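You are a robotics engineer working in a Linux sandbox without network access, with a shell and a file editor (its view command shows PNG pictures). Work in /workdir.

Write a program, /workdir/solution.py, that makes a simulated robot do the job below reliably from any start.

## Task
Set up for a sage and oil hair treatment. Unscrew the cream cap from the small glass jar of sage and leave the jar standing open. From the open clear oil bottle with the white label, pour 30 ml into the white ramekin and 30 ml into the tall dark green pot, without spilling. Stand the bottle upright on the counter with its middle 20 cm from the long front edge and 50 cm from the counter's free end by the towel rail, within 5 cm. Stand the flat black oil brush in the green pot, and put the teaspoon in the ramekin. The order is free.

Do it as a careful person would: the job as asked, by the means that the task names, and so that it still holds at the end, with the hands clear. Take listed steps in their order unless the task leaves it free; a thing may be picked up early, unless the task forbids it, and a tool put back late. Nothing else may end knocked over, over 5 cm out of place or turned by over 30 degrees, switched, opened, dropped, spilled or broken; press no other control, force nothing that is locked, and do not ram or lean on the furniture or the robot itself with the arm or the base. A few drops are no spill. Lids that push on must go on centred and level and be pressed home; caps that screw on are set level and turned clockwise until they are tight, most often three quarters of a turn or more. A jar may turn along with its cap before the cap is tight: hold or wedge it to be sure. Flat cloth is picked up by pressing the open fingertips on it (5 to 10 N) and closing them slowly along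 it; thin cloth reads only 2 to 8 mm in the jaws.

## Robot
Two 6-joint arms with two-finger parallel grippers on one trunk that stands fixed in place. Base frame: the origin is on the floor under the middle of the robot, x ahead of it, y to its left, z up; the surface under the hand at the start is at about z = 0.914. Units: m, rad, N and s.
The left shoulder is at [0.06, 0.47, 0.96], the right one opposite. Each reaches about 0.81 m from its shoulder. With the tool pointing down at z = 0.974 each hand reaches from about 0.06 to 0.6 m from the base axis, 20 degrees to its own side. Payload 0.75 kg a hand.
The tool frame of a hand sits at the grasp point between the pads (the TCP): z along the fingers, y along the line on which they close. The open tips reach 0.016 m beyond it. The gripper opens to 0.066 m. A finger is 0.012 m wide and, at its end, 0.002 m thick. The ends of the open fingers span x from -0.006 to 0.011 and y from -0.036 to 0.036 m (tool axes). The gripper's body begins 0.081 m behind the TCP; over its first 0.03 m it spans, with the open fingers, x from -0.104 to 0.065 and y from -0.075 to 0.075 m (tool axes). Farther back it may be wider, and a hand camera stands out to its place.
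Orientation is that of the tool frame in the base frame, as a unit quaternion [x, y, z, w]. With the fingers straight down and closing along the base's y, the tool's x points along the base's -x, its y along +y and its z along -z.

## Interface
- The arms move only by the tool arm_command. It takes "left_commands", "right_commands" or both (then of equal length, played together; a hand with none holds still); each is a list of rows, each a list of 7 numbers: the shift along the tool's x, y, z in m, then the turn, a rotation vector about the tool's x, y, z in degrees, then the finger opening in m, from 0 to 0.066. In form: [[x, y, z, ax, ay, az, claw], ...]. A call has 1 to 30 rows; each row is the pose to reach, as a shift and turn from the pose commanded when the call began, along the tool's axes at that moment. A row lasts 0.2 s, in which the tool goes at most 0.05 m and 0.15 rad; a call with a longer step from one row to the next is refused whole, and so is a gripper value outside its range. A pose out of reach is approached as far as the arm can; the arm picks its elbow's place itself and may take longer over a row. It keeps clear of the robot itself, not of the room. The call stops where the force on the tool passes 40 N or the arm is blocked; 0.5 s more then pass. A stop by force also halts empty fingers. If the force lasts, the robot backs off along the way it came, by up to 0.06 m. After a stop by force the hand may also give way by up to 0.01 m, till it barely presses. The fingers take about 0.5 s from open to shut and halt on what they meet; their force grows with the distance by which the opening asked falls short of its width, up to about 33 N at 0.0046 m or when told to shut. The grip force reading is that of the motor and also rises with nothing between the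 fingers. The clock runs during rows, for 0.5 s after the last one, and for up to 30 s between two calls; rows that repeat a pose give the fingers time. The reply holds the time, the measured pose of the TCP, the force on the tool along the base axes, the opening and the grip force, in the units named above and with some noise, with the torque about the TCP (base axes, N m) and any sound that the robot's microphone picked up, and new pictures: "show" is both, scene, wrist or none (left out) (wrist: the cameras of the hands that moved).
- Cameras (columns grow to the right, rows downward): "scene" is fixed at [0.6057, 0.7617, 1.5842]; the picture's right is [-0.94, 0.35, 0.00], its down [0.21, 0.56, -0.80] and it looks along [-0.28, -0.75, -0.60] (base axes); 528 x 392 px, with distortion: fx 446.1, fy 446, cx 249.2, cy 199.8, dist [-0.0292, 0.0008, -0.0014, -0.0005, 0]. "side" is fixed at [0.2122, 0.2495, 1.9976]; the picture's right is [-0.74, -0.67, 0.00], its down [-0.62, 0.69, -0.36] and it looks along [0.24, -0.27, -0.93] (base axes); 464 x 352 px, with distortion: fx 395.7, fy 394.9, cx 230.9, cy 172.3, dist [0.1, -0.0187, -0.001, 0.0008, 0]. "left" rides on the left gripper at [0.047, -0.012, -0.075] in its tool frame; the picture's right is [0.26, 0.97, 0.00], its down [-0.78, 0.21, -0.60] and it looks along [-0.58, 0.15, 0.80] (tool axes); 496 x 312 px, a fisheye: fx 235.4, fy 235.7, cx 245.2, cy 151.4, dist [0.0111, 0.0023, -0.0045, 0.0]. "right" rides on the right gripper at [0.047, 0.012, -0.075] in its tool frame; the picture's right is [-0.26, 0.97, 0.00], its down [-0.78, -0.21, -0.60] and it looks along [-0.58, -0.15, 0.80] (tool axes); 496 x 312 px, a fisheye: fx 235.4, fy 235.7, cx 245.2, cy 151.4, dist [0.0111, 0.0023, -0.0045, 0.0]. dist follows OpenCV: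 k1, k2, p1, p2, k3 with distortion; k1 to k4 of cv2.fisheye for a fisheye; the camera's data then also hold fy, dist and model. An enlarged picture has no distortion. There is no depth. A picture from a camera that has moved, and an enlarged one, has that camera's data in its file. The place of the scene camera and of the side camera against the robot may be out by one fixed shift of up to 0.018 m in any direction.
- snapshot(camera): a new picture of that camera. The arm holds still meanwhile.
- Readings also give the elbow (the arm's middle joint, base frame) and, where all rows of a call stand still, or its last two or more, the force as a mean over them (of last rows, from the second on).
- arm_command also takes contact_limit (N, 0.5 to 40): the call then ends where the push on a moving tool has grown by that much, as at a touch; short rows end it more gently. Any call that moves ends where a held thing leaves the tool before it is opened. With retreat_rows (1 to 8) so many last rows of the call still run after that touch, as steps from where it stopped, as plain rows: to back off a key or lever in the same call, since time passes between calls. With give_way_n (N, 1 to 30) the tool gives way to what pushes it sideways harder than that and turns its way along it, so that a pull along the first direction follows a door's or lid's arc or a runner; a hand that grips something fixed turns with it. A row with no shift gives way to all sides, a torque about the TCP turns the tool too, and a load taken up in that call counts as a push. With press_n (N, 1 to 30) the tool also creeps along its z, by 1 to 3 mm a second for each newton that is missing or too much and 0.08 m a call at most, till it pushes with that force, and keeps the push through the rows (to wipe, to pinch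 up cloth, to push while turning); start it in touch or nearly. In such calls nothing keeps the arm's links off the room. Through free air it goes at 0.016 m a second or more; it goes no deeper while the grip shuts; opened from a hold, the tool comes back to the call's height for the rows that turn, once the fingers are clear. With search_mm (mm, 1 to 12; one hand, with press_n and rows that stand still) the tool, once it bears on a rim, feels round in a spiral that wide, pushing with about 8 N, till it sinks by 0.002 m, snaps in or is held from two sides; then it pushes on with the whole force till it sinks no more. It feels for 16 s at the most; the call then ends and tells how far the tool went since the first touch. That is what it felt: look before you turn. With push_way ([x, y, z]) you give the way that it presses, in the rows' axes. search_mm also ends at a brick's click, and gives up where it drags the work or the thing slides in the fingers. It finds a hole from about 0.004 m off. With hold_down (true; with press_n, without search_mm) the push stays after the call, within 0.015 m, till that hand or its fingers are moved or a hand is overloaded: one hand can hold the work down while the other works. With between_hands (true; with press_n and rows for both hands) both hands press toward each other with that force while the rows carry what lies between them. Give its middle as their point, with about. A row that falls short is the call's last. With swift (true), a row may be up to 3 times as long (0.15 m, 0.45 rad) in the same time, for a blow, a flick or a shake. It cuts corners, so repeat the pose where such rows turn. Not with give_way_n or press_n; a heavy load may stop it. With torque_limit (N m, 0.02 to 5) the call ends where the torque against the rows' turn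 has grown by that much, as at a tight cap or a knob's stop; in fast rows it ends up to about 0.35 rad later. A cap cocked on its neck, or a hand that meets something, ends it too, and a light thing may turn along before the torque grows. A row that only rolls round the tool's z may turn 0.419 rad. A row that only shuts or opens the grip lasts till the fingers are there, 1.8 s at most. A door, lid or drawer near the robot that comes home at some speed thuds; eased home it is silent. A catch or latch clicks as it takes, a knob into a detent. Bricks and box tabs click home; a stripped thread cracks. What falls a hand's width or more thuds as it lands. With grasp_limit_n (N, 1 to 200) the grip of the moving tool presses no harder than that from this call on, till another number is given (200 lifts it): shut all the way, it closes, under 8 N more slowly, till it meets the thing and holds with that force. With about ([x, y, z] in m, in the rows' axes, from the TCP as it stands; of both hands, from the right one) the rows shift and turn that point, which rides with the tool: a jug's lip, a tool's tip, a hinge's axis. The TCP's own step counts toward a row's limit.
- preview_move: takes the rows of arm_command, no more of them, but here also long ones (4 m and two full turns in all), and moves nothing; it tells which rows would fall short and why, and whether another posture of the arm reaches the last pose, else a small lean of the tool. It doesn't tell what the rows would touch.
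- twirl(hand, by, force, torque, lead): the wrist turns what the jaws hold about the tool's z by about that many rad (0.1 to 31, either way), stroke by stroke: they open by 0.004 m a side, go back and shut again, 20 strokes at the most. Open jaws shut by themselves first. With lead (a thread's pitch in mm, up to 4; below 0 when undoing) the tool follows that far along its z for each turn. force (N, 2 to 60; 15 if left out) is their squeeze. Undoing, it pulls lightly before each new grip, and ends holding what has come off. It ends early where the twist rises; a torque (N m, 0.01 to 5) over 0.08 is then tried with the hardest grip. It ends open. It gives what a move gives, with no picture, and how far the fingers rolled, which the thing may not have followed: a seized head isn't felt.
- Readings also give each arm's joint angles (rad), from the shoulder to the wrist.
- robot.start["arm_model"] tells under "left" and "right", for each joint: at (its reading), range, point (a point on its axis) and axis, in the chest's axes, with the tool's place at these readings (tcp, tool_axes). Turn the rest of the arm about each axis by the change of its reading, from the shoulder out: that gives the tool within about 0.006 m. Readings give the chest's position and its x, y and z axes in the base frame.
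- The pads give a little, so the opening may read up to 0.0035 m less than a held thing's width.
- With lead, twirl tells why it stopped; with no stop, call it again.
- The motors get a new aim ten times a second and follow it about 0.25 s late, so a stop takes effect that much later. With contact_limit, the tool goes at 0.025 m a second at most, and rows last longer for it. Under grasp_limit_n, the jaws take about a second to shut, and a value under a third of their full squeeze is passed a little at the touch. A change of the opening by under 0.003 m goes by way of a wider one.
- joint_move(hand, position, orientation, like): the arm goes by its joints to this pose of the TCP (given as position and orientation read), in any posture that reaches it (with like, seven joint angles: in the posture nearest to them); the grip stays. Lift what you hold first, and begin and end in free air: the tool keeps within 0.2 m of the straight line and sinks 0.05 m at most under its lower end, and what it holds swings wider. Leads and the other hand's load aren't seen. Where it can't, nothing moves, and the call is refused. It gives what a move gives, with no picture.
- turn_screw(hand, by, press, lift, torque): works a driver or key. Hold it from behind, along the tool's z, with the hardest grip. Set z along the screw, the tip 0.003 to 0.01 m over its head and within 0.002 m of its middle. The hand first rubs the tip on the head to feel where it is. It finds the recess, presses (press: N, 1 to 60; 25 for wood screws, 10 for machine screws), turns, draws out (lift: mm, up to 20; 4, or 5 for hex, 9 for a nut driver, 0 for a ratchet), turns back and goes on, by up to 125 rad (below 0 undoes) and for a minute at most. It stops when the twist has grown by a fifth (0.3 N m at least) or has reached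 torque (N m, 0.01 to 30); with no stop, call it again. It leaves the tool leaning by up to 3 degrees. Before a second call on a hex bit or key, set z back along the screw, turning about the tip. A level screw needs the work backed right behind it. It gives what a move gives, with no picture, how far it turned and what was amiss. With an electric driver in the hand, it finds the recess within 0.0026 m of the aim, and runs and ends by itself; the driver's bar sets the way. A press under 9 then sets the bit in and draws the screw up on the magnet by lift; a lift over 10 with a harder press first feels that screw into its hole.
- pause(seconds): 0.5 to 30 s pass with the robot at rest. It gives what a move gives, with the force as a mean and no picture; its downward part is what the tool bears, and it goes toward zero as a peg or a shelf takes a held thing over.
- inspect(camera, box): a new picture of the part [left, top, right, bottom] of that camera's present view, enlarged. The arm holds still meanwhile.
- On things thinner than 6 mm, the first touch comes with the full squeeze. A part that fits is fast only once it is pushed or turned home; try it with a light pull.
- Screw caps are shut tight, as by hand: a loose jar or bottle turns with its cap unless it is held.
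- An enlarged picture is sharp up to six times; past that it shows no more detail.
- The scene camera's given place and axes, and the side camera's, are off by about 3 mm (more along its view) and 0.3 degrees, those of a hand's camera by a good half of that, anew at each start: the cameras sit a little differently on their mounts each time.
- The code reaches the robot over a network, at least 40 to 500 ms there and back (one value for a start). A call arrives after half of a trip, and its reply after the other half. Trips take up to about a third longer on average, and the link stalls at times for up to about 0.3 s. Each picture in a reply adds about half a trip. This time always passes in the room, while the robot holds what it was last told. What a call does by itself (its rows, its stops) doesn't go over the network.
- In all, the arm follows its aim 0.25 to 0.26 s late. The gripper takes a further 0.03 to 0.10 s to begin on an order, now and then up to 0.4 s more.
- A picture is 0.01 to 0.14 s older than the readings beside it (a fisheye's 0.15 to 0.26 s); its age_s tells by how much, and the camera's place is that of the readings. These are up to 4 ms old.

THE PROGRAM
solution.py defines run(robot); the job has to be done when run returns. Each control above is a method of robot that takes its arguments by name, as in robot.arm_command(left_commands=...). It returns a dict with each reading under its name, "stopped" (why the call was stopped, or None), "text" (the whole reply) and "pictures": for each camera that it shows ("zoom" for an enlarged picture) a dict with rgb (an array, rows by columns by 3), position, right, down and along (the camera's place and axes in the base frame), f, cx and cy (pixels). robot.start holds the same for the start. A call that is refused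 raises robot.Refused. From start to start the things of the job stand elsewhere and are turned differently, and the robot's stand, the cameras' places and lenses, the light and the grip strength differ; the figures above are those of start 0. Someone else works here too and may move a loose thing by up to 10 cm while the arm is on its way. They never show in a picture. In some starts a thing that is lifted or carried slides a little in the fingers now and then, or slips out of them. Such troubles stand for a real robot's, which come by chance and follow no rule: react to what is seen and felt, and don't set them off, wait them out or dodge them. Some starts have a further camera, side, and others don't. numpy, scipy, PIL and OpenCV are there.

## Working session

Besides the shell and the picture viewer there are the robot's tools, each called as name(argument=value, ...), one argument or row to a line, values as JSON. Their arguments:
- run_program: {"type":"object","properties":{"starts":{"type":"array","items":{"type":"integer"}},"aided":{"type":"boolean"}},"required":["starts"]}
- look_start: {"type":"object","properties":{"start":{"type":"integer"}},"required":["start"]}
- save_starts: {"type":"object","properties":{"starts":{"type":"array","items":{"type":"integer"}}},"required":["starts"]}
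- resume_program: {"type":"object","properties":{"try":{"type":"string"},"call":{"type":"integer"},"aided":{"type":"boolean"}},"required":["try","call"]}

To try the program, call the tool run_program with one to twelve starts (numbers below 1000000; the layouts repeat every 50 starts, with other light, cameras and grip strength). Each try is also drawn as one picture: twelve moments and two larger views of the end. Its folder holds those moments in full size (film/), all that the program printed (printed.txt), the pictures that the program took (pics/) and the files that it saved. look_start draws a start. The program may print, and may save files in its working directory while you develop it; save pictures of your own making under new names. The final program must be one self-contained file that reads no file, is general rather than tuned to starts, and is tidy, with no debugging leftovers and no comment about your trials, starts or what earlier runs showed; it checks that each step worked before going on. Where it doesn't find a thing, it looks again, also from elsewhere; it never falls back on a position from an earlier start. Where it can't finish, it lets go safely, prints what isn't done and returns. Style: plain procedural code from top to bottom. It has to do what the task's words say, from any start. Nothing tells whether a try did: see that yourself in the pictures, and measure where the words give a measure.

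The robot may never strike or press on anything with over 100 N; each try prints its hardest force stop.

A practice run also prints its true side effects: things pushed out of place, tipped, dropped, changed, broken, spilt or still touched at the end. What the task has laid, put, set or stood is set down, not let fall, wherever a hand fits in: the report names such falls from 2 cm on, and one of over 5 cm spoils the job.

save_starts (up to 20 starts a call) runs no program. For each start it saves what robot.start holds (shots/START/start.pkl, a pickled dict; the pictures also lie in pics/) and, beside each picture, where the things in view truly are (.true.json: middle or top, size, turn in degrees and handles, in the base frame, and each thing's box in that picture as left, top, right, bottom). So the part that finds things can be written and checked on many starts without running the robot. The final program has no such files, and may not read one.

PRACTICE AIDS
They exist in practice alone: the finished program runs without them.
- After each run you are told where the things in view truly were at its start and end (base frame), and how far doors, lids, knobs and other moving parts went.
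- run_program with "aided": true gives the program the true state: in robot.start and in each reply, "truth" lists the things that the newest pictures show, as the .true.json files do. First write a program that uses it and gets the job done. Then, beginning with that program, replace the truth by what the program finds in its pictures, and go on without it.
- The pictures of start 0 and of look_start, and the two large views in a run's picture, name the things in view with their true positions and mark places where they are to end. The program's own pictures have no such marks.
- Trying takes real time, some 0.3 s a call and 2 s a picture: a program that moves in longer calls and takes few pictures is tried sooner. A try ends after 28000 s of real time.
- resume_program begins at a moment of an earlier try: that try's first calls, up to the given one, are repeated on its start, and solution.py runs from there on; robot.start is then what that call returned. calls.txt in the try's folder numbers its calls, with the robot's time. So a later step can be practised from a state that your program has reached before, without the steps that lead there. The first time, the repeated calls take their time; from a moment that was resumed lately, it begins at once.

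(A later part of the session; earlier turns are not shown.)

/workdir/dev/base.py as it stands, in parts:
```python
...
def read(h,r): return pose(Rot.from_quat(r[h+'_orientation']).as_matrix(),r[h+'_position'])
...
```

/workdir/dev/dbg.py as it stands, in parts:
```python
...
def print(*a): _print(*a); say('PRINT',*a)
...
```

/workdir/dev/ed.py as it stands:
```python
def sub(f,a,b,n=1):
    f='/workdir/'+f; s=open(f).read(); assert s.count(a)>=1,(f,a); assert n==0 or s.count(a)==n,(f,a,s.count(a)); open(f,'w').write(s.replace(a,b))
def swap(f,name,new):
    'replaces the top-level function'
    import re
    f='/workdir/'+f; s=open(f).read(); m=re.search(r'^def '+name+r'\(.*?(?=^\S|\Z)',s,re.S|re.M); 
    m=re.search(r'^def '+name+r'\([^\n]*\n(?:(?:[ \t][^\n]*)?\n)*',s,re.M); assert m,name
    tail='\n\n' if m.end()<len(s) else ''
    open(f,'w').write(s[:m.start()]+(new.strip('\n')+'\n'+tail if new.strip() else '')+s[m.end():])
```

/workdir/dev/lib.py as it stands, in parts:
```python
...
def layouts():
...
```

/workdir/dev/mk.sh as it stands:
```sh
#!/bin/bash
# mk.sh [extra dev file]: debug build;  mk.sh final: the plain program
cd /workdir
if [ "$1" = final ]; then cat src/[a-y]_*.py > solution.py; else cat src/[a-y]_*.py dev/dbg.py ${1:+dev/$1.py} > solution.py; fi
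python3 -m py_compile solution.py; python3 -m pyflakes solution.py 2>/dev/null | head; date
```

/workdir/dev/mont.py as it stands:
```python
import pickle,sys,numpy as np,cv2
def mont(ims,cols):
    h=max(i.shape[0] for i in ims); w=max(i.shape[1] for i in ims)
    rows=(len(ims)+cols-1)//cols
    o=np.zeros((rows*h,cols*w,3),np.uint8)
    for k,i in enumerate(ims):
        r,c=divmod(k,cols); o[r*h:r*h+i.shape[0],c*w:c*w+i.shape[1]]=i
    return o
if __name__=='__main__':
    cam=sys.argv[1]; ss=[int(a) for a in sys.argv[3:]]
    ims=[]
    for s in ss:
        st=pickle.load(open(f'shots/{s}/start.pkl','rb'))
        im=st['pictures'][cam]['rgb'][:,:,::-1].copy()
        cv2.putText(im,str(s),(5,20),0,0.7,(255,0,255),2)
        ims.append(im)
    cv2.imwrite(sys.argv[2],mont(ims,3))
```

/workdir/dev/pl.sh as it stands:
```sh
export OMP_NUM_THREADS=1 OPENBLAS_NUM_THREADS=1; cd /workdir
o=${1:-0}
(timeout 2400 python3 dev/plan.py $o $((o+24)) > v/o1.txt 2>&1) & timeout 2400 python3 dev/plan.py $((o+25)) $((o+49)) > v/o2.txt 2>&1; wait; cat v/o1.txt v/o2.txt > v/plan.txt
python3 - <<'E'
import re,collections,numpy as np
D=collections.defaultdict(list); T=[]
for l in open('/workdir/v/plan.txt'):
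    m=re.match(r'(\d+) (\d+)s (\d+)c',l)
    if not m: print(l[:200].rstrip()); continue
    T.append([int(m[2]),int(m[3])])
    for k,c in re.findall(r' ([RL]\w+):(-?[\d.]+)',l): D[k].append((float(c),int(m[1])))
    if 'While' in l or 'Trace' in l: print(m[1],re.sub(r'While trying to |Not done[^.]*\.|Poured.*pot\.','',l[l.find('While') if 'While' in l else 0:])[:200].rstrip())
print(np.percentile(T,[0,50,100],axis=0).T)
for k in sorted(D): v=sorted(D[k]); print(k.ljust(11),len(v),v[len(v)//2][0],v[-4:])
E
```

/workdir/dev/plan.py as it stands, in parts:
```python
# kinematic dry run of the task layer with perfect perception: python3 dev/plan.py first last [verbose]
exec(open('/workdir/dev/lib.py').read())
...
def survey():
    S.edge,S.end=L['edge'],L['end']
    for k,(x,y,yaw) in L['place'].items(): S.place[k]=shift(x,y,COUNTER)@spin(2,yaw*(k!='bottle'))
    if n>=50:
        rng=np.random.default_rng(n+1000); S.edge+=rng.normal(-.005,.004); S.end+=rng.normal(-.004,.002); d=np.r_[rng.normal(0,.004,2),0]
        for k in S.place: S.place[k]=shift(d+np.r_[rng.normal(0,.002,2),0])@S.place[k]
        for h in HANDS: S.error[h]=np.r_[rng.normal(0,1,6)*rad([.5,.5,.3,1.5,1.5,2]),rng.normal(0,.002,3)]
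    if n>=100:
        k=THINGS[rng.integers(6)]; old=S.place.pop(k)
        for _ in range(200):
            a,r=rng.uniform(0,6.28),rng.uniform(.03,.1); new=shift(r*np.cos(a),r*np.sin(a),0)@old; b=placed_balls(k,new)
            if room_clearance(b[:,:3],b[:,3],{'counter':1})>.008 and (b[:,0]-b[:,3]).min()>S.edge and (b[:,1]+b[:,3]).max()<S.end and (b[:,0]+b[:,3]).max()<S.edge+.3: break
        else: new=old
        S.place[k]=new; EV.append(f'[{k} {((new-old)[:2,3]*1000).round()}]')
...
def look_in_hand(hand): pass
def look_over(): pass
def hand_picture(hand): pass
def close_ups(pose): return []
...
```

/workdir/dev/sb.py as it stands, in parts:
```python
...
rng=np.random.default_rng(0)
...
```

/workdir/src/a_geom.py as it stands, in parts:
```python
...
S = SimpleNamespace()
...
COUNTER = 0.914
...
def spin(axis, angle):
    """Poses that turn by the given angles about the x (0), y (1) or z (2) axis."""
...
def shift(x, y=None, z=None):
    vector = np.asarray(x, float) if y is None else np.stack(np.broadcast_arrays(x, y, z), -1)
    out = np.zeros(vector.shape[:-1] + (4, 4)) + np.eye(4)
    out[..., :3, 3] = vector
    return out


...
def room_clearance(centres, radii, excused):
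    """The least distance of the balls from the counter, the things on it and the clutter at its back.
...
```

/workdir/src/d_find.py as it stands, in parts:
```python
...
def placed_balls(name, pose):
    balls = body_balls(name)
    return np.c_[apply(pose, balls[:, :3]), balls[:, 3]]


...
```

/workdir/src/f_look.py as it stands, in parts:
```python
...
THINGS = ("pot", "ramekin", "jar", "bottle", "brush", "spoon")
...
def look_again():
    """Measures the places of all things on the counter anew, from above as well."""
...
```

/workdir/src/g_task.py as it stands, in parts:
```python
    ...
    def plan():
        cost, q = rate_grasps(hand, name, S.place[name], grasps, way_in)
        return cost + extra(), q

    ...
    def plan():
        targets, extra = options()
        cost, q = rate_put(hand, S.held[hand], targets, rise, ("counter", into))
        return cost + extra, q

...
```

```bash
cd /workdir; sort -k2 -n /tmp/memwatch.txt | head -2; tail -1 /tmp/memwatch.txt; python3 dev/judge.py 028 | grep -v "Poured, by" | cut -c1-190
grep -n -B14 -A3 "slipped" runs/028_start500/trace.txt | cut -c1-170;  grep -n -B10 -A1 "slipped" runs/028_start510/trace.txt | cut -c1-170
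```

```text
028_start500 bottle 4 tilt 0 | brush 23 z1.013 | spoon 34 z0.956 | cap z0.922 | jar 4 | F 38 | {'ramekin': 30.0, 'pot': 28.6} True
      [82 p37 t152] TIP right 7.07 85.29 0.00 SHIFTED miss 1.61 [ 44.8  27.8  92.8  58.6 -32.5 -48.4]
      [145 p59 t250] TIP right 7.5 89.46 0.00 SHIFTED miss 2.67 [  51.5   32.5   73.4   89.9   57.  -102.9]
      [221 p82 t371] REPLY arm_command stopped in row 12 (right hand): the held thing left the tool; the commanded pose is now the measured one
      [221 p82 t371] PRINT While trying to put the teaspoon in the ramekin: the spoon slipped out of the fingers.
      [229 p86 t383] SEARCH spoon true[-1, 2, 0] yaw1 tilt0/5
      [234 p89 t399] PRINT While trying to put the teaspoon in the ramekin: the right hand has no room or reach.
      [251 p95 t435] LOOK AGAIN MOVED ['pot d[-0.4, -1.2, 0.0] r[0.0, 0.0, 0.0]true[-1, 2, 0] yaw174 tilt0/0', 'ramekin d[0.2, -1.6, 0.0] r[0.0, 0.0, 0.0]true[1, 2, 0] yaw139 t
      [323 p117 t547] REPLY arm_command stopped in row 1 (right hand): the force on the tool passed its limit at 40 N (the readings are from after the stop); the commanded pose
028_start502 bottle 9 tilt 0 | brush 22 z1.013 | spoon 30 z0.955 | cap z0.922 | jar 3 | F 30 | {'ramekin': 31.1, 'pot': 29.0} True
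028_start510 bottle 7 tilt 0 | brush 23 z1.013 | spoon 33 z0.956 | cap z0.922 | jar 1 | F 36 | {'ramekin': 30.4, 'pot': 30.7} True
      [51 p26 t114] REPLY arm_command stopped in row 13 (left hand): the force on the tool passed its limit at 40 N (the readings are from after the stop); the commanded pose i
      [209 p78 t371] REPLY arm_command stopped in row 5 (right hand): the held thing left the tool; the commanded pose is now the measured one
      [209 p78 t371] PRINT While trying to put the teaspoon in the ramekin: the spoon slipped out of the fingers.
      [216 p82 t380] SEARCH spoon true[0, 4, 0] yaw-1 tilt0/18
028_start514 bottle 1 tilt 0 | brush 23 z1.013 | spoon 35 z0.957 | cap z0.922 | jar 4 | F 39 | {'ramekin': 29.4, 'pot': 29.9} True
      [179 p58 t302] REPLY arm_command left hand out of reach, approached as far as the arm can: row 8 (row 8: the arm can't take that pose from this posture; short by 0.011 m 
      [241 p78 t402] REPLY arm_command left hand out of reach, approached as far as the arm can: row 15 (row 15: the arm can't take that pose from this posture; short by 0.024 
028_start531 bottle 18 tilt 0 | brush 22 z1.013 | spoon 34 z0.956 | cap z0.922 | jar 1 | F 40 | {'ramekin': 29.5, 'pot': 28.8} False
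      [153 p43 t253] REPLY arm_command left hand out of reach, approached as far as the arm can: row 14 (row 14: the arm can't take that pose from this posture; short by 0.015 
      [197 p56 t326] TIP left 4.28 89.78 0.00 SHIFTED miss 2.75 [ -8.9  39.3  63.1 -88.1  82.  103.9]
      [235 p66 t387] REPLY arm_command stopped in row 1 (left hand): the force on the tool passed its limit at 40 N (the readings are from after the stop); the commanded pose i
      [353 p92 t535] REPLY arm_command left hand out of reach, approached as far as the arm can: row 17 (row 17: the arm can't take that pose from this posture; short by 0.004 
028_start534 bottle 5 tilt 0 | brush 23 z1.013 | spoon 29 z0.955 | cap z0.922 | jar 1 | F 35 | {'ramekin': 29.4, 'pot': 32.1} False
      [272 p76 t400] PRINT While trying to put the teaspoon in the ramekin: the spoon has been moved.
028_start535 bottle 16 tilt 0 | brush 23 z1.013 | spoon 31 z0.955 | cap z0.922 | jar 1 | F 33 | {'ramekin': 29.1, 'pot': 28.8} True
028_start536 bottle 2 tilt 0 | brush 23 z1.013 | spoon 29 z0.955 | cap z0.922 | jar 3 | F 36 | {'ramekin': 30.1, 'pot': 29.8} False
      [187 p56 t302] PRINT While trying to put the teaspoon in the ramekin: the spoon has been moved.
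204-[195 p73 t323] fingers right 0.066 0.0662 z 0.0592 F [-2.6 -1.1 -0.6]
205-[199 p75 t332]    fit bottle [74, 75] 0.681 1 d[-0.4, -0.5, 0.0] r[0.0, 0.0, 0.0]
206-[199 p75 t332] check_place bottle d[-0.4, -0.5, 0.0] r[0.0, 0.0, -0.0] true[1, 0, 0] yaw-3 tilt0/0
207-[199 p75 t332] ===== put the teaspoon in the ramekin
208-[203 p77 t348]   reg right 0.94 421 [-1.5 -0.4  0.2] [ 0.  -0.   0.1]
209-[203 p78 t348] look_at spoon right d[-0.1, 0.8, 0.0] r[0.0, 0.0, -0.1] true[-1, 1, 0] yaw0 tilt0/0
210-[203 p78 t348] reach right [[64, 26, 69, -22, 75, -113], [61, 30, 69, -22, 71, -114]]
211-[207 p78 t354]   reg right 0.9 238 [-0.7 -0.6 -0.4] [ 0.  -0.1 -0. ]
212-[207 p79 t354] look_at spoon right d[1.5, -0.0, 0.0] r[0.0, 0.0, 0.0] true[-3, 1, 0] yaw0 tilt0/0
213-[215 p79 t363] fingers right 0 0.007 z 0.0189 F [3.9 8.6 9.4]
214-[218 p79 t366]   reg right 0.92 336 [-0.2 -1.2  1.8] [-0.2  0.3  0.1]
215-[218 p80 t366]    fit spoon [80] 0.886 0.25 d[-4.7, -0.1, 4.2] r[-0.0, -3.0, -0.1]
216-[218 p80 t366] in_hand right spoon d[-4.7, -0.1, 4.2] r[-0.0, -3.0, -0.1] gap 0.007 true[1, 1, 2] yaw0 tilt3/0
217-[221 p82 t371] REPLY arm_command stopped in row 12 (right hand): the held thing left the tool; the commanded pose is now the measured one
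218:[221 p82 t371] PRINT While trying to put the teaspoon in the ramekin: the spoon slipped out of the fingers.
219-[222 p82 t373] fingers right 0.0252 0.025 z 0.115 F [-3.  -6.  -2.5]
220-[229 p86 t383]    fit spoon [83, 84, 85] 0.752 1 d[3.6, -0.4, 0.0] r[0.0, 0.0, 1.9]
221-[229 p86 t383]    fit spoon [83, 84, 85] 0.274 1 d[3.1, 4.0, 0.0] r[0.0, 0.0, -2.9]
205-[192 p74 t340]    fit bottle [73, 74] 0.659 1 d[-0.1, 1.5, 0.0] r[0.0, 0.0, 0.0]
206-[192 p74 t340] check_place bottle d[-0.1, 1.5, 0.0] r[0.0, 0.0, 0.0] true[-2, 1, 0] yaw3 tilt0/0
207-[192 p74 t340] ===== put the teaspoon in the ramekin
208-[198 p76 t355]   reg right 0.86 280 [ 1.8 -0.7  2.1] [-0.1  0.1  0. ]
209-[198 p77 t355] look_at spoon right d[0.1, -0.8, 0.0] r[0.0, 0.0, 0.1] true[1, 3, 0] yaw-0 tilt0/0
210-[198 p77 t355] reach right [[57, 20, 78, -2, 57, -2], [57, 27, 73, -2, 55, -2]]
211-[202 p77 t361]   reg right 0.78 169 [-1.4 -0.6 -0.6] [-0.4  0.2 -0.3]
212-[202 p78 t361] look_at spoon right d[-1.4, -0.3, 0.0] r[0.0, 0.0, 0.0] true[0, 2, 0] yaw-0 tilt0/0
213-[208 p78 t369] fingers right 0 0.008 z 0.0172 F [-0.9  0.5  8.3]
214-[209 p78 t371] REPLY arm_command stopped in row 5 (right hand): the held thing left the tool; the commanded pose is now the measured one
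215:[209 p78 t371] PRINT While trying to put the teaspoon in the ramekin: the spoon slipped out of the fingers.
216-[210 p78 t372] fingers right 0.025 0.025 z 0.0284 F [5.  8.  4.1]sort: cannot read: /tmp/memwatch.txt: No such file or directory
tail: cannot open '/tmp/memwatch.txt' for reading: No such file or directory
```

```bash
cd /workdir; cat > /tmp/b.py <<'E'
exec(open('/workdir/dev/lib.py').read())
import collections
Ls=layouts(); print(collections.Counter((round(float(L['edge']),2),round(float(L['end']),2)) for L in Ls))
for k in THINGS:
    a=np.array([[L['place'][k][0]-L['edge'],L['end']-L['place'][k][1]] for L in Ls]); print(k,a.min(0),a.max(0))
gaps=[]
for L in Ls:
    S.edge,S.end=L['edge'],L['end']; P={k:shift(x,y,COUNTER)@spin(2,yaw) for k,(x,y,yaw) in L['place'].items()}; g=[]
    for k in P:
        S.place={o:p for o,p in P.items() if o!=k}; b=placed_balls(k,P[k]); g.append(room_clearance(b[:,:3],b[:,3],{'counter':1}))
    gaps.append(g)
print(list(P),np.min(gaps,0),np.sort(np.min(gaps,1))[:12])
E
python3 /tmp/b.py
python3 - <<'E'
exec(open('/workdir/dev/ed.py').read())
sub('dev/plan.py','''    if n>=100:
        k=THINGS''','''    if n>=1000:
        Ls=layouts()
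        while True:
            S.place={}
            for k in THINGS:
                M=Ls[rng.integers(50)]; x,y,_=M['place'][k]; yaw=Ls[rng.integers(50)]['place'][k][2]+rng.normal(0,.15)
                new=shift(x-M['edge']+S.edge+rng.normal(0,.008),y-M['end']+S.end+rng.normal(0,.012),COUNTER)@spin(2,yaw*(k!='bottle')); b=placed_balls(k,new)
                if room_clearance(b[:,:3],b[:,3],{'counter':1})<.012 or (b[:,0]-b[:,3]).min()<S.edge or (b[:,1]+b[:,3]).max()>S.end: break
                S.place[k]=new
            else: break
    elif n>=100:
        k=THINGS''')
sub('dev/plan.py','def look_over(): pass','def look_over(): pass\ndef look_again(): pass')
E
python3 dev/plan.py 1000 1001
```

```text
Counter({(0.3, 0.33): 13, (0.35, 0.33): 7, (0.25, 0.28): 5, (0.3, 0.38): 5, (0.35, 0.28): 5, (0.3, 0.28): 4, (0.25, 0.38): 3, (0.25, 0.33): 2, (0.4, 0.43): 2, (0.4, 0.33): 2, (0.35, 0.38): 2})
pot [0.076 0.099] [0.257 0.356]
ramekin [0.089 0.241] [0.269 0.387]
jar [0.08  0.476] [0.269 0.723]
bottle [0.181 0.396] [0.22  0.607]
brush [0.041 0.066] [0.254 0.161]
spoon [0.016 0.199] [0.142 0.484]
['jar', 'bottle', 'ramekin', 'pot', 'brush', 'spoon'] [ 0.018   0.0246 -0.0054  0.0205 -0.0186  0.0299] [-0.0186 -0.0167 -0.0135 -0.0054 -0.0029 -0.0024 -0.0015 -0.0007 -0.0005  0.      0.001   0.002 ]
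1000 346s 31c Rg_bottle:1.1 Rpour:4.1 Rset_aside:2.1 Lg_bottle:0.8 Lpour:1.7 Lstand_bot:3.5 Rg_spoon:1.6 Rstow:1.4 Rg_jar:0.0 Rtake_cap_:1.7 Lg_jar:1.2 Rg_jar:0.0 Rset_aside:0.3 Rg_open ja:0.1 Rreturn_ja:0.0 Lg_brush:0.2 Lstow:0.0 Poured, by the level in the bottle: 33.8 ml into the ramekin, 33.0 ml into the pot. All done. 
1001 329s 38c Rg_bottle:0.9* Rpour:4.1 Rpour:1.7 Rstand_bot:0.8 Rg_spoon:0.4 Rstow:0.1 Rg_jar:0.0 Rtake_cap_:1.6 Lg_jar:1.2 Rg_jar:0.0 Rset_aside:1.8 Rg_open ja:0.1 Rreturn_ja:0.0 Lg_brush:1.8 Lstow:0.0 Poured, by the level in the bottle: 33.8 ml into the ramekin, 33.0 ml into the pot. All done. 
```

```bash
cd /workdir; python3 - <<'E'
exec(open('/workdir/dev/ed.py').read())
sub('dev/plan.py','''                if room_clearance(b[:,:3],b[:,3],{'counter':1})<.012 or''','''                S.edge+=1; gap=room_clearance(b[:,:3],b[:,3],{'counter':1}); S.edge-=1
                if gap<.018 or (b[:,0]+b[:,3]).max()>S.edge+.335 or''')
E
bash dev/pl.sh 1000 > v/pl1000.txt 2>&1; cat v/pl1000.txt
```

```text
Still running in the background as job /tmp/bash_jobs.1000/3d0ece6fa257 (pid 20389).
```

```bash
cd /workdir; cat v/pl1000.txt; grep -c "All done" v/plan.txt
```

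```text
1011 unscrew the jar's cap: the right hand has no room or reach.  All done.
1038 pour 30 ml into the ramekin: the right hand has no room or reach. pour 30 ml into the pot: the right hand has no room or reach.  All done.
[[316.  347.  463. ]
 [ 19.   30.5  49. ]]
Lg_bottle   22 0.8 [(1.5, 1034), (2.1, 1007), (2.9, 1042), (7.8, 1043)]
Lg_brush    63 0.2 [(3.1, 1012), (3.2, 1011), (3.9, 1035), (6.2, 1006)]
Lg_jar      50 1.2 [(1.7, 1035), (1.7, 1047), (1.9, 1005), (2.3, 1031)]
Lg_spoon    17 2.5 [(4.3, 1018), (4.6, 1017), (5.0, 1034), (5.1, 1014)]
Lpour       31 1.8 [(4.6, 1042), (4.8, 1016), (6.2, 1005), (7.3, 1034)]
Lset_aside  21 0.4 [(2.1, 1032), (2.1, 1039), (2.2, 1026), (2.2, 1036)]
Lstand_bot  14 2.2 [(3.1, 1034), (3.5, 1009), (3.5, 1042), (3.6, 1031)]
Lstow       67 0.0 [(3.1, 1005), (3.1, 1026), (3.1, 1034), (4.0, 1014)]
Rg_bottle   61 1.1 [(12.0, 1032), (12.1, 1020), (12.7, 1000), (44.0, 1038)]
Rg_jar      101 0.0 [(0.3, 1032), (0.4, 1005), (0.6, 1031), (1.1, 1011)]
Rg_spoon    35 1.4 [(4.2, 1048), (4.6, 1032), (4.7, 1039), (4.8, 1011)]
Rpour       69 4.1 [(5.1, 1014), (5.2, 1032), (5.7, 1011), (7.7, 1017)]
Rreturn_ja  50 0.0 [(0.0, 1047), (0.0, 1048), (0.0, 1049), (0.1, 1043)]
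Rset_aside  78 0.6 [(4.5, 1011), (5.2, 1036), (5.8, 1017), (7.4, 1023)]
Rstand_bot  36 0.8 [(1.7, 1004), (1.9, 1015), (2.6, 1038), (2.8, 1032)]
Rstow       33 1.0 [(2.9, 1007), (2.9, 1032), (3.0, 1048), (3.1, 1039)]
Rtake_cap_  50 1.7 [(4.0, 1032), (4.2, 1005), (4.8, 1011), (6.3, 1031)]
50
```

```bash
cd /workdir; grep -E "^(1011|1038) " v/plan.txt | cut -c1-900; cat > /tmp/b.py <<'E'
import sys; sys.argv=['x','1','0']
exec(open('/workdir/dev/plan.py').read())
for n in (1011,1038):
    L=layouts()[n%50]; EV=[]; vars(S).clear(); S.place={}; S.error={}; survey(); print(n,round(S.edge,3),round(S.end,3),{k:np.r_[p[:2,3],np.degrees(np.arctan2(p[1,0],p[0,0]))].round(2).tolist() for k,p in S.place.items()})
E
python3 /tmp/b.py; nohup setsid bash -c 'bash dev/pl.sh 1050 > v/pl1050.txt 2>&1; cp v/plan.txt v/plan1050.txt' >/dev/null 2>&1 &
sleep 1; cd /workdir; awk '{print $1,$2,$4}' runs/027_start500/calls.txt | awk '$3=="pause"{printf "%s:%s ",$1,$2}'; echo; ls runs/027_start500/pics | grep png | sed 's/.png//' | tr '\n' ' ' | cut -c1-1800
```

```text
1011 463s 31c Rg_bottle:0.8 Rpour:5.7 Rset_aside:2.1 Lg_bottle:0.8 Lpour:1.8 Lset_aside:2.1 Rg_bottle:0.8 Rstand_bot:0.8 Rg_spoon:4.8 Rset_aside:4.5 Rg_spoon:4.0 Rstow:2.8 Rg_jar:0.0 Rset_aside:0.2 Rg_jar:0.0 Rtake_cap_:4.8 Lg_jar:1.7 Rg_jar:1.1 Rset_aside:0.2 Rg_open ja:0.0 Rreturn_ja:0.0 Lg_brush:3.2 Lset_aside:0.3 Lg_brush:0.2 Lstow:0.0 While trying to unscrew the jar's cap: the right hand has no room or reach. Poured, by the level in the bottle: 33.8 ml into the ramekin, 33.0 ml into the pot. All done. 
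1038 354s 49c Rg_spoon:0.2 Rstow:0.1 Rg_jar:0.0 Rtake_cap_:1.7 Lg_jar:1.2 Rg_jar:0.0 Rset_aside:0.8 Rg_open ja:0.1 Rreturn_ja:0.0 Lg_brush:0.2 Lstow:0.0 Rg_bottle:44.0* Rset_aside:1.0 Rg_bottle:0.8 Rpour:4.1 Rpour:4.5 Rstand_bot:2.6 While trying to pour 30 ml into the ramekin: the right hand has no room or reach. While trying to pour 30 ml into the pot: the right hand has no room or reach. Poured, by the level in the bottle: 33.8 ml into the ramekin, 33.0 ml into the pot. All done. 
1011 0.391 0.326 {'pot': [0.6, 0.12, 149.41], 'ramekin': [0.63, -0.03, -17.43], 'jar': [0.51, -0.14, -30.85], 'bottle': [0.58, -0.21, 0.0], 'brush': [0.58, 0.22, -172.53], 'spoon': [0.49, -0.09, -165.43]}
1038 0.247 0.272 {'pot': [0.46, 0.06, -88.72], 'ramekin': [0.44, -0.1, -99.78], 'jar': [0.37, -0.27, 154.32], 'bottle': [0.43, -0.23, 0.0], 'brush': [0.36, 0.16, -14.85], 'spoon': [0.3, -0.07, -73.41]}
66:166.7 74:180.7 78:191.7 88:209.8 92:220.6 101:234.3 105:245.4 115:260.2 123:276.0 127:286.8 141:308.3 144:318.2 153:332.8 156:341.5 166:357.5 170:367.4 180:384.0 184:394.8 241:490.7 
000_left 000_right 000_scene 000_side 001_zoom 002_zoom 003_zoom 004_zoom 005_zoom 006_zoom 009_right 012_right 015_right 018_right 022_right 025_right 029_left 032_left 034_left 038_left 042_left 045_left 048_scene 049_side 050_scene 051_side 055_right 066_right 077_right 078_scene 079_side 081_right 082_zoom 084_zoom 087_right 090_right 091_zoom 092_zoom 102_right 106_right 107_zoom 108_zoom 118_right 121_right 122_zoom 124_zoom 133_right 134_scene 135_side 138_right 139_zoom 140_zoom 144_right 146_right 147_zoom 148_zoom 157_right 166_right 167_zoom 168_zoom 176_right 179_right 180_zoom 181_zoom 189_right 194_right 195_zoom 196_zoom 205_right 209_right 210_zoom 211_zoom 220_right 222_right 223_scene 224_side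 230_right 231_scene 232_side 247_scene 248_side 254_left 261_left 269_left 270_scene 271_side 274_left 275_zoom 276_zoom 279_left 280_scene 281_side 284_left 285_scene 286_side 306_scene 307_side 310_right 311_zoom 312_zoom 316_scene 317_side 318_zoom 319_zoom 320_scene 321_side 323_right 328_right 336_right 337_scene 338_side 342_right 343_scene 344_side 361_zoom 362_zoom 363_scene 364_side 366_right 371_right 386_scene 387_side 388_zoom 389_zoom 390_scene 391_side 393_right 397_right 408_right 409_scene 410_side 412_right 413_zoom 414_zoom 426_zoom 427_zoom 428_scene 429_side 432_right 436_right 443_right 444_scene 445_side 449_right 450_scene 451_side 466_scene 467_side 471_left 476_left 480_scene 481_side 483_right 487_right 506_scene 507_side 509_right 510_scene 511_side 522_zoom 523_zoom 524_zoom 525_zoom 526_scene 527_side 531_right 536_right 544_right 545_scene 546_side 549_right 550_scene 551_side 567_zoom 568_zoom 569_scene 570_side 573_left 578_left 592_left 593_scene 594_side 596_left 597_zoom 598_zoom 601_left 604_left 610_zoom 611_zoom 612_zoom 613_
```

```bash
cd /workdir; pgrep -fa plan.py | head -3; python3 - <<'E'
import cv2,sys
sys.path.insert(0,'/workdir/dev')
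from mont import mont
ims=[]
for n in ('077_right','133_right','144_right','157_right','176_right','189_right','205_right','220_right','222_right','230_right','254_left','284_left'):
    im=cv2.imread(f'/workdir/runs/027_start500/pics/{n}.png')[:, 70:430].copy(); cv2.putText(im,n,(4,20),0,.6,(255,255,255),2); ims.append(im)
cv2.imwrite('/workdir/v/a.png',mont(ims,4))
E
```

```text
(no output)
```

View /workdir/v/a.png

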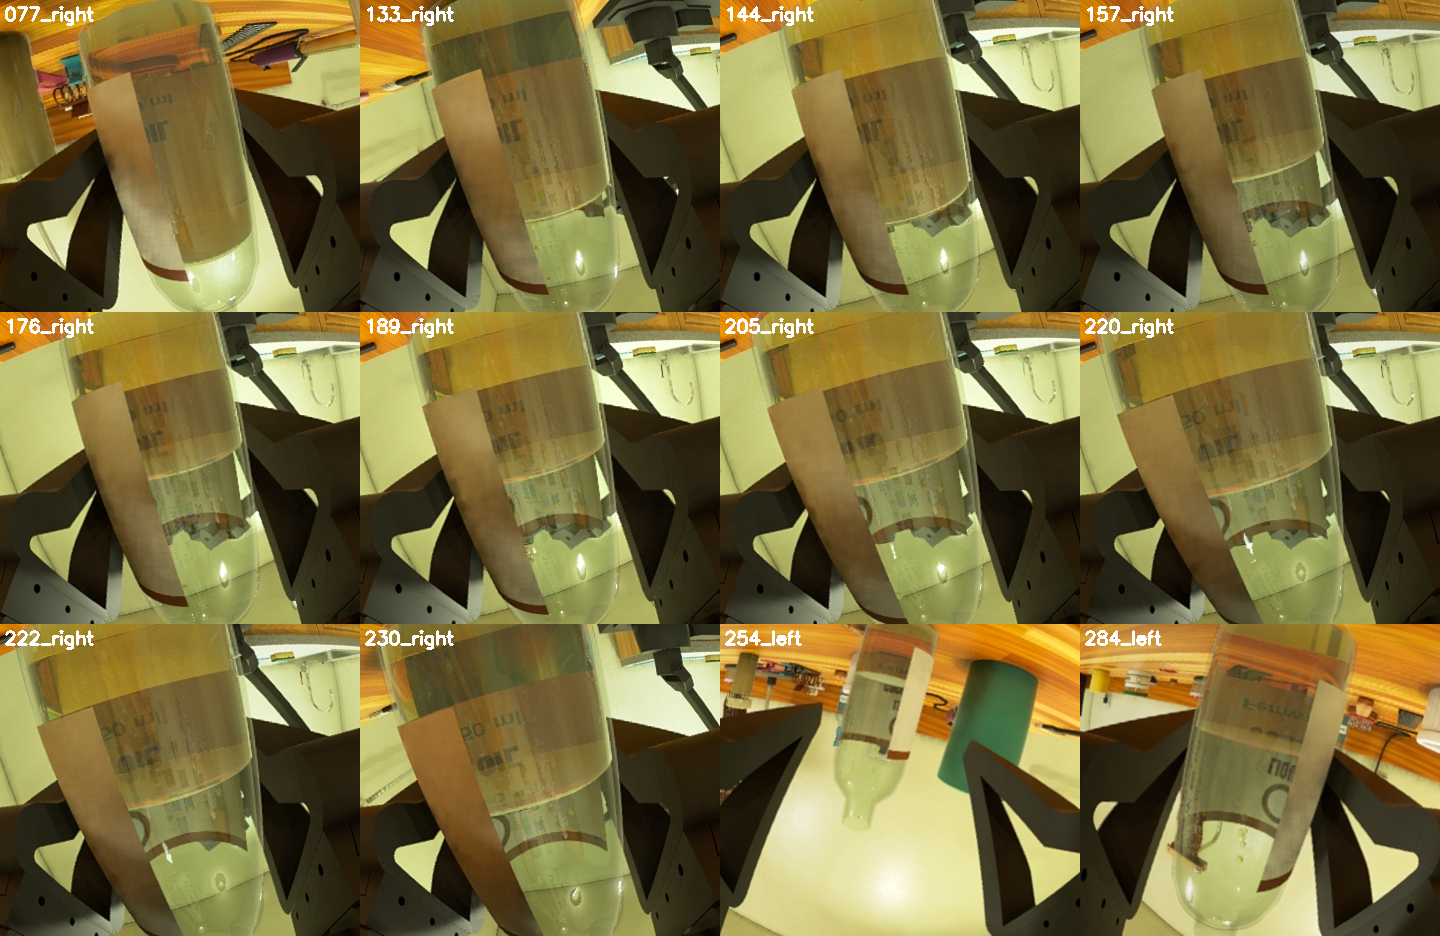

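```bash
cd /workdir; bash dev/mk.sh
```

```text
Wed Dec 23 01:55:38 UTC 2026
```

run_program(
  starts=[538,540,541,542,544,545,546,547],
  aided=true,
)

```text
start 538: the program ran to its end; ended at 657 s after 408 calls; force stops 0; side effects: none; picture: runs/029_start538/film.png
truly, at the start (base frame, m): sage jar middle [0.346, -0.3, 0.961], turned -81.0 degrees; coconut oil bottle middle [0.44, -0.179, 0.984], turned 62.0 degrees; oil dish middle [0.514, -0.08, 0.937], turned -83.0 degrees; brush pot middle [0.393, 0.138, 0.964], turned -92.0 degrees; counter front top [0.385, -0.5, 0.914], turned -180.0 degrees; oil brush middle [0.291, 0.119, 0.918], turned 96.0 degrees; teaspoon middle [0.341, -0.09, 0.921], turned 164.0 degrees; spice jar lid middle [0.346, -0.3, 1.005], turned -81.0 degrees; pink clip lever middle [0.62, -0.35, 0.929], turned to -0.0 degrees (shut 0.0, open 34.0); elastic hair tie middle [0.634, -0.441, 0.916]; hair lock middle [0.71, -0.507, 1.224]; hair lock middle [0.71, -0.517, 1.217]; hair lock middle [0.71, -0.528, 1.212]; sectioning clip middle [0.62, -0.35, 0.922], turned -172.0 degrees; hair lock middle [0.71, -0.539, 1.208]; hair lock middle [0.71, -0.55, 1.213]
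truly, at the end (base frame, m): sage jar middle [0.347, -0.3, 0.961], turned -82.0 degrees; coconut oil bottle middle [0.447, -0.221, 0.984], turned 18.0 degrees; oil dish middle [0.514, -0.08, 0.937], turned -83.0 degrees; brush pot middle [0.393, 0.138, 0.964], turned -92.0 degrees; counter front top [0.385, -0.5, 0.914], turned -180.0 degrees; oil brush middle [0.387, 0.116, 1.013], turned 75.0 degrees; teaspoon middle [0.499, -0.05, 0.956], turned -60.0 degrees
truly, parts that move: pink clip lever turns from 0 (shut) to 34 (open) degrees: -0 at the start, -0 to -0 on the way, -0 at the end; black clip lever turns from 0 (shut) to 34 (open) degrees: -0 at the start, -0 to -0 on the way, -0 at the end; teal clip lever turns from 0 (shut) to 34 (open) degrees: -0 at the start, -0 to -0 on the way, -0 at the end; curling iron clamp turns from 0 (shut) to 24 (open) degrees: -0 at the start, -0 to -0 on the way, -0 at the end; curling iron dial turns from 0 (shut) to 240 (open) degrees: 0 at the start, 0 to 0 on the way, 0 at the end; brown claw clip wing turns from 0 (shut) to 58 (open) degrees: -0 at the start, -0 to -0 on the way, -0 at the end; top end chest drawer slides from 0 (shut) to 455 (open) mm: 0 at the start, 0 to 0 on the way, 0 at the end
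Poured, by the level in the bottle: 30.0 ml into the ramekin, 28.9 ml into the pot.
All done.

start 540: the program ran to its end; ended at 724 s after 430 calls; force stops 0; side effects: none; picture: runs/029_start540/film.png
truly, at the start (base frame, m): sage jar middle [0.443, -0.292, 0.961], turned -171.0 degrees; coconut oil bottle middle [0.5, -0.17, 0.984], turned -39.0 degrees; oil dish middle [0.54, -0.008, 0.937], turned -82.0 degrees; brush pot middle [0.382, 0.119, 0.964], turned 21.0 degrees; counter front top [0.435, -0.45, 0.914], turned -180.0 degrees; oil brush middle [0.399, 0.233, 0.918], turned 157.0 degrees; teaspoon middle [0.419, -0.006, 0.921], turned 54.0 degrees; spice jar lid middle [0.443, -0.292, 1.005], turned -171.0 degrees
truly, at the end (base frame, m): sage jar middle [0.443, -0.294, 0.961], turned -173.0 degrees; coconut oil bottle middle [0.5, -0.17, 0.984], turned 4.0 degrees; oil dish middle [0.54, -0.008, 0.937], turned -82.0 degrees; brush pot middle [0.382, 0.119, 0.964], turned 21.0 degrees; counter front top [0.435, -0.45, 0.914], turned -180.0 degrees; oil brush middle [0.404, 0.125, 1.013], turned -164.0 degrees; teaspoon middle [0.523, 0.023, 0.957], turned -56.0 degrees
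truly, parts that move: black clip lever turns from 0 (shut) to 34 (open) degrees: -0 at the start, -0 to -0 on the way, -0 at the end; pink clip lever turns from 0 (shut) to 34 (open) degrees: -0 at the start, -0 to -0 on the way, -0 at the end; teal clip lever turns from 0 (shut) to 34 (open) degrees: -0 at the start, -0 to -0 on the way, -0 at the end; brown claw clip wing turns from 0 (shut) to 58 (open) degrees: -0 at the start, -0 to -0 on the way, -0 at the end; top end chest drawer slides from 0 (shut) to 455 (open) mm: 0 at the start, 0 to 0 on the way, 0 at the end; curling iron clamp turns from 0 (shut) to 24 (open) degrees: -0 at the start, -0 to -0 on the way, -0 at the end; second end chest drawer slides from 0 (shut) to 455 (open) mm: 0 at the start, 0 to 0 on the way, 0 at the end; curling iron dial turns from 0 (shut) to 240 (open) degrees: 0 at the start, 0 to 0 on the way, 0 at the end
Poured, by the level in the bottle: 29.1 ml into the ramekin, 29.9 ml into the pot.
All done.

start 541: the program ran to its end; ended at 846 s after 480 calls; force stops 0; side effects: none; picture: runs/029_start541/film.png
truly, at the start (base frame, m): sage jar middle [0.472, -0.358, 0.961], turned 58.0 degrees; coconut oil bottle middle [0.511, -0.2, 0.984], turned 103.0 degrees; oil dish middle [0.53, -0.084, 0.937], turned -60.0 degrees; brush pot middle [0.415, 0.077, 0.964], turned 93.0 degrees; counter front top [0.435, -0.5, 0.914], turned 180.0 degrees; oil brush middle [0.44, 0.172, 0.918], turned 163.0 degrees; teaspoon middle [0.368, -0.132, 0.921], turned 115.0 degrees; spice jar lid middle [0.472, -0.358, 1.005], turned 58.0 degrees
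truly, at the end (base frame, m): sage jar middle [0.473, -0.36, 0.961], turned 61.0 degrees; coconut oil bottle middle [0.499, -0.225, 0.984], turned 33.0 degrees; oil dish middle [0.53, -0.084, 0.937], turned -60.0 degrees; brush pot middle [0.415, 0.077, 0.964], turned 93.0 degrees; counter front top [0.435, -0.5, 0.914], turned 180.0 degrees; oil brush middle [0.437, 0.082, 1.014], turned -161.0 degrees; teaspoon middle [0.537, -0.05, 0.957], turned -99.0 degrees
truly, parts that move: black clip lever turns from 0 (shut) to 34 (open) degrees: -0 at the start, -0 to -0 on the way, -0 at the end; pink clip lever turns from 0 (shut) to 34 (open) degrees: -0 at the start, -0 to -0 on the way, -0 at the end; teal clip lever turns from 0 (shut) to 34 (open) degrees: -0 at the start, -0 to -0 on the way, -0 at the end; brown claw clip wing turns from 0 (shut) to 58 (open) degrees: -0 at the start, -0 to -0 on the way, -0 at the end; curling iron clamp turns from 0 (shut) to 24 (open) degrees: -0 at the start, -0 to -0 on the way, -0 at the end; top end chest drawer slides from 0 (shut) to 455 (open) mm: 0 at the start, 0 to 0 on the way, 0 at the end; second end chest drawer slides from 0 (shut) to 455 (open) mm: 0 at the start, 0 to 0 on the way, 0 at the end; curling iron dial turns from 0 (shut) to 240 (open) degrees: 0 at the start, 0 to 0 on the way, 0 at the end
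Poured, by the level in the bottle: 31.8 ml into the ramekin, 30.3 ml into the pot.
All done.

start 542: the program ran to its end; ended at 693 s after 417 calls; force stops 0; side effects: none; picture: runs/029_start542/film.png
truly, at the start (base frame, m): sage jar middle [0.413, -0.343, 0.961], turned -12.0 degrees; coconut oil bottle middle [0.486, -0.143, 0.984], turned -35.0 degrees; oil dish middle [0.547, -0.013, 0.937], turned -65.0 degrees; brush pot middle [0.475, 0.122, 0.964], turned 70.0 degrees; counter front top [0.435, -0.45, 0.914], turned -180.0 degrees; oil brush middle [0.389, 0.22, 0.918], turned -5.0 degrees; teaspoon middle [0.329, 0.052, 0.921], turned -115.0 degrees; spice jar lid middle [0.413, -0.343, 1.005], turned -12.0 degrees
truly, at the end (base frame, m): sage jar middle [0.413, -0.342, 0.961], turned -13.0 degrees; coconut oil bottle middle [0.498, -0.171, 0.984], turned -26.0 degrees; oil dish middle [0.547, -0.013, 0.937], turned -65.0 degrees; brush pot middle [0.475, 0.122, 0.964], turned 70.0 degrees; counter front top [0.435, -0.45, 0.914], turned -180.0 degrees; oil brush middle [0.476, 0.099, 1.013], turned 92.0 degrees; teaspoon middle [0.564, 0.019, 0.957], turned -121.0 degrees
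truly, parts that move: black clip lever turns from 0 (shut) to 34 (open) degrees: -0 at the start, -0 to -0 on the way, -0 at the end; pink clip lever turns from 0 (shut) to 34 (open) degrees: -0 at the start, -0 to -0 on the way, -0 at the end; teal clip lever turns from 0 (shut) to 34 (open) degrees: -0 at the start, -0 to -0 on the way, -0 at the end; brown claw clip wing turns from 0 (shut) to 58 (open) degrees: -0 at the start, -0 to -0 on the way, -0 at the end; curling iron clamp turns from 0 (shut) to 24 (open) degrees: -0 at the start, -0 to -0 on the way, -0 at the end; curling iron dial turns from 0 (shut) to 240 (open) degrees: 0 at the start, 0 to 0 on the way, 0 at the end; top end chest drawer slides from 0 (shut) to 455 (open) mm: 0 at the start, 0 to 0 on the way, 0 at the end
Poured, by the level in the bottle: 31.0 ml into the ramekin, 30.2 ml into the pot.
All done.

start 544: the program ran to its end; ended at 574 s after 418 calls; force stops 0; side effects: none; picture: runs/029_start544/film.png
truly, at the start (base frame, m): sage jar middle [0.514, -0.239, 0.961], turned 138.0 degrees; coconut oil bottle middle [0.45, -0.14, 0.984], turned -180.0 degrees; oil dish middle [0.442, -0.018, 0.937], turned 112.0 degrees; brush pot middle [0.448, 0.094, 0.964], turned 80.0 degrees; counter front top [0.385, -0.45, 0.914], turned -180.0 degrees; oil brush middle [0.343, 0.205, 0.918], turned 91.0 degrees; teaspoon middle [0.295, -0.148, 0.921], turned 90.0 degrees; spice jar lid middle [0.514, -0.239, 1.005], turned 138.0 degrees; hair lock middle [0.71, -0.489, 1.208]; hair lock middle [0.71, -0.478, 1.212]; hair lock middle [0.71, -0.467, 1.217]; hair lock middle [0.71, -0.5, 1.213]; hair lock middle [0.71, -0.511, 1.213]; hair lock middle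 [0.71, -0.457, 1.224]; hair lock middle [0.71, -0.522, 1.214]; hair lock middle [0.71, -0.533, 1.218]
truly, at the end (base frame, m): sage jar middle [0.516, -0.241, 0.961], turned 147.0 degrees; coconut oil bottle middle [0.449, -0.167, 0.984], turned 132.0 degrees; oil dish middle [0.442, -0.018, 0.937], turned 113.0 degrees; brush pot middle [0.448, 0.094, 0.964], turned 80.0 degrees; counter front top [0.385, -0.45, 0.914], turned -180.0 degrees; oil brush middle [0.441, 0.072, 1.013], turned 73.0 degrees; teaspoon middle [0.413, -0.039, 0.957], turned 43.0 degrees; spice jar lid middle [0.308, -0.201, 0.922], turned 125.0 degrees
truly, parts that move: black clip lever turns from 0 (shut) to 34 (open) degrees: -0 at the start, -0 to -0 on the way, -0 at the end; pink clip lever turns from 0 (shut) to 34 (open) degrees: -0 at the start, -0 to -0 on the way, -0 at the end; teal clip lever turns from 0 (shut) to 34 (open) degrees: -0 at the start, -0 to -0 on the way, -0 at the end; brown claw clip wing turns from 0 (shut) to 58 (open) degrees: -0 at the start, -0 to -0 on the way, -0 at the end; curling iron clamp turns from 0 (shut) to 24 (open) degrees: -0 at the start, -0 to -0 on the way, -0 at the end; top end chest drawer slides from 0 (shut) to 455 (open) mm: 0 at the start, 0 to 0 on the way, 0 at the end; curling iron dial turns from 0 (shut) to 240 (open) degrees: 0 at the start, 0 to 0 on the way, 0 at the end; second end chest drawer slides from 0 (shut) to 455 (open) mm: 0 at the start, 0 to 0 on the way, 0 at the end
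While trying to put the teaspoon in the ramekin: the spoon has been moved.
Poured, by the level in the bottle: 29.0 ml into the ramekin, 28.8 ml into the pot.
All done.

start 545: the program ran to its end; ended at 623 s after 432 calls; force stops 0; side effects: none; picture: runs/029_start545/film.png
truly, at the start (base frame, m): sage jar middle [0.609, -0.328, 0.961], turned -43.0 degrees; coconut oil bottle middle [0.535, -0.249, 0.984], turned -143.0 degrees; oil dish middle [0.544, -0.008, 0.937], turned -151.0 degrees; brush pot middle [0.487, 0.125, 0.964], turned -4.0 degrees; counter front top [0.485, -0.45, 0.914], turned -180.0 degrees; oil brush middle [0.491, 0.264, 0.918], turned -166.0 degrees; teaspoon middle [0.405, -0.017, 0.921], turned 119.0 degrees; spice jar lid middle [0.609, -0.328, 1.005], turned -43.0 degrees
truly, at the end (base frame, m): sage jar middle [0.609, -0.328, 0.961], turned -46.0 degrees; coconut oil bottle middle [0.547, -0.17, 0.984], turned 116.0 degrees; oil dish middle [0.544, -0.008, 0.937], turned -151.0 degrees; brush pot middle [0.487, 0.125, 0.964], turned -4.0 degrees; counter front top [0.485, -0.45, 0.914], turned -180.0 degrees; oil brush middle [0.509, 0.131, 1.013], turned -163.0 degrees; teaspoon middle [0.515, 0.003, 0.955], turned -25.0 degrees; spice jar lid middle [0.406, -0.262, 0.922], turned -77.0 degrees
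truly, parts that move: black clip lever turns from 0 (shut) to 34 (open) degrees: -0 at the start, -0 to -0 on the way, -0 at the end; pink clip lever turns from 0 (shut) to 34 (open) degrees: -0 at the start, -0 to -0 on the way, -0 at the end; teal clip lever turns from 0 (shut) to 34 (open) degrees: -0 at the start, -0 to -0 on the way, -0 at the end; brown claw clip wing turns from 0 (shut) to 58 (open) degrees: -0 at the start, -0 to -0 on the way, -0 at the end; top end chest drawer slides from 0 (shut) to 455 (open) mm: 0 at the start, 0 to 0 on the way, 0 at the end; curling iron clamp turns from 0 (shut) to 24 (open) degrees: -0 at the start, -0 to -0 on the way, -0 at the end; second end chest drawer slides from 0 (shut) to 455 (open) mm: 0 at the start, 0 to 0 on the way, 0 at the end; curling iron dial turns from 0 (shut) to 240 (open) degrees: 0 at the start, 0 to 0 on the way, 0 at the end
Poured, by the level in the bottle: 28.9 ml into the ramekin, 29.6 ml into the pot.
All done.

start 546: the program ran to its end; ended at 892 s after 522 calls; force stops 0; side effects: none; picture: runs/029_start546/film.png
truly, at the start (base frame, m): sage jar middle [0.411, -0.182, 0.961], turned -39.0 degrees; coconut oil bottle middle [0.492, -0.174, 0.984], turned -153.0 degrees; oil dish middle [0.547, -0.053, 0.937], turned 83.0 degrees; brush pot middle [0.527, 0.217, 0.964], turned 51.0 degrees; counter front top [0.435, -0.45, 0.914], turned -180.0 degrees; oil brush middle [0.406, 0.174, 0.918], turned 104.0 degrees; teaspoon middle [0.442, 0.038, 0.921], turned -174.0 degrees; spice jar lid middle [0.411, -0.182, 1.005], turned -39.0 degrees
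truly, at the end (base frame, m): sage jar middle [0.411, -0.182, 0.961], turned -40.0 degrees; coconut oil bottle middle [0.502, -0.172, 0.984], turned -139.0 degrees; oil dish middle [0.547, -0.053, 0.937], turned 83.0 degrees; brush pot middle [0.527, 0.217, 0.964], turned 51.0 degrees; counter front top [0.435, -0.45, 0.914], turned -180.0 degrees; oil brush middle [0.531, 0.195, 1.013], turned 100.0 degrees; teaspoon middle [0.546, -0.083, 0.955], turned 76.0 degrees; spice jar lid middle [0.39, -0.263, 0.922], turned -93.0 degrees
truly, parts that move: black clip lever turns from 0 (shut) to 34 (open) degrees: -0 at the start, -0 to -0 on the way, -0 at the end; pink clip lever turns from 0 (shut) to 34 (open) degrees: -0 at the start, -0 to -0 on the way, -0 at the end; teal clip lever turns from 0 (shut) to 34 (open) degrees: -0 at the start, -0 to -0 on the way, -0 at the end; brown claw clip wing turns from 0 (shut) to 58 (open) degrees: -0 at the start, -0 to -0 on the way, -0 at the end; top end chest drawer slides from 0 (shut) to 455 (open) mm: 0 at the start, 0 to 0 on the way, 0 at the end; curling iron clamp turns from 0 (shut) to 24 (open) degrees: -0 at the start, -0 to -0 on the way, -0 at the end; second end chest drawer slides from 0 (shut) to 455 (open) mm: 0 at the start, 0 to 0 on the way, 0 at the end; curling iron dial turns from 0 (shut) to 240 (open) degrees: 0 at the start, 0 to 0 on the way, 0 at the end
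Poured, by the level in the bottle: 29.2 ml into the ramekin, 29.6 ml into the pot.
All done.

start 547: the program ran to its end; ended at 677 s after 434 calls; force stops 0; side effects: none; picture: runs/029_start547/film.png
truly, at the start (base frame, m): sage jar middle [0.43, -0.333, 0.961], turned 69.0 degrees; coconut oil bottle middle [0.563, -0.199, 0.984], turned -26.0 degrees; oil dish middle [0.619, -0.048, 0.937], turned -20.0 degrees; brush pot middle [0.463, 0.053, 0.964], turned 114.0 degrees; counter front top [0.485, -0.5, 0.914], turned -180.0 degrees; oil brush middle [0.442, 0.187, 0.918], turned -150.0 degrees; teaspoon middle [0.403, -0.127, 0.921], turned 137.0 degrees; spice jar lid middle [0.43, -0.333, 1.005], turned 69.0 degrees
truly, at the end (base frame, m): sage jar middle [0.431, -0.333, 0.961], turned 68.0 degrees; coconut oil bottle middle [0.544, -0.225, 0.984], turned 124.0 degrees; oil dish middle [0.619, -0.048, 0.937], turned -20.0 degrees; brush pot middle [0.463, 0.053, 0.964], turned 114.0 degrees; counter front top [0.485, -0.5, 0.914], turned -180.0 degrees; oil brush middle [0.485, 0.061, 1.013], turned -160.0 degrees; teaspoon middle [0.627, -0.079, 0.956], turned 96.0 degrees; spice jar lid middle [0.555, -0.343, 0.922], turned 4.0 degrees
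truly, parts that move: black clip lever turns from 0 (shut) to 34 (open) degrees: -0 at the start, -0 to -0 on the way, -0 at the end; pink clip lever turns from 0 (shut) to 34 (open) degrees: -0 at the start, -0 to -0 on the way, -0 at the end; teal clip lever turns from 0 (shut) to 34 (open) degrees: -0 at the start, -0 to -0 on the way, -0 at the end; top end chest drawer slides from 0 (shut) to 455 (open) mm: 0 at the start, 0 to 0 on the way, 0 at the end; curling iron clamp turns from 0 (shut) to 24 (open) degrees: -0 at the start, -0 to -0 on the way, -0 at the end; brown claw clip wing turns from 0 (shut) to 58 (open) degrees: -0 at the start, -0 to -0 on the way, -0 at the end; second end chest drawer slides from 0 (shut) to 455 (open) mm: 0 at the start, 0 to 0 on the way, 0 at the end
Poured, by the level in the bottle: 30.0 ml into the ramekin, 31.4 ml into the pot.
All done.
```

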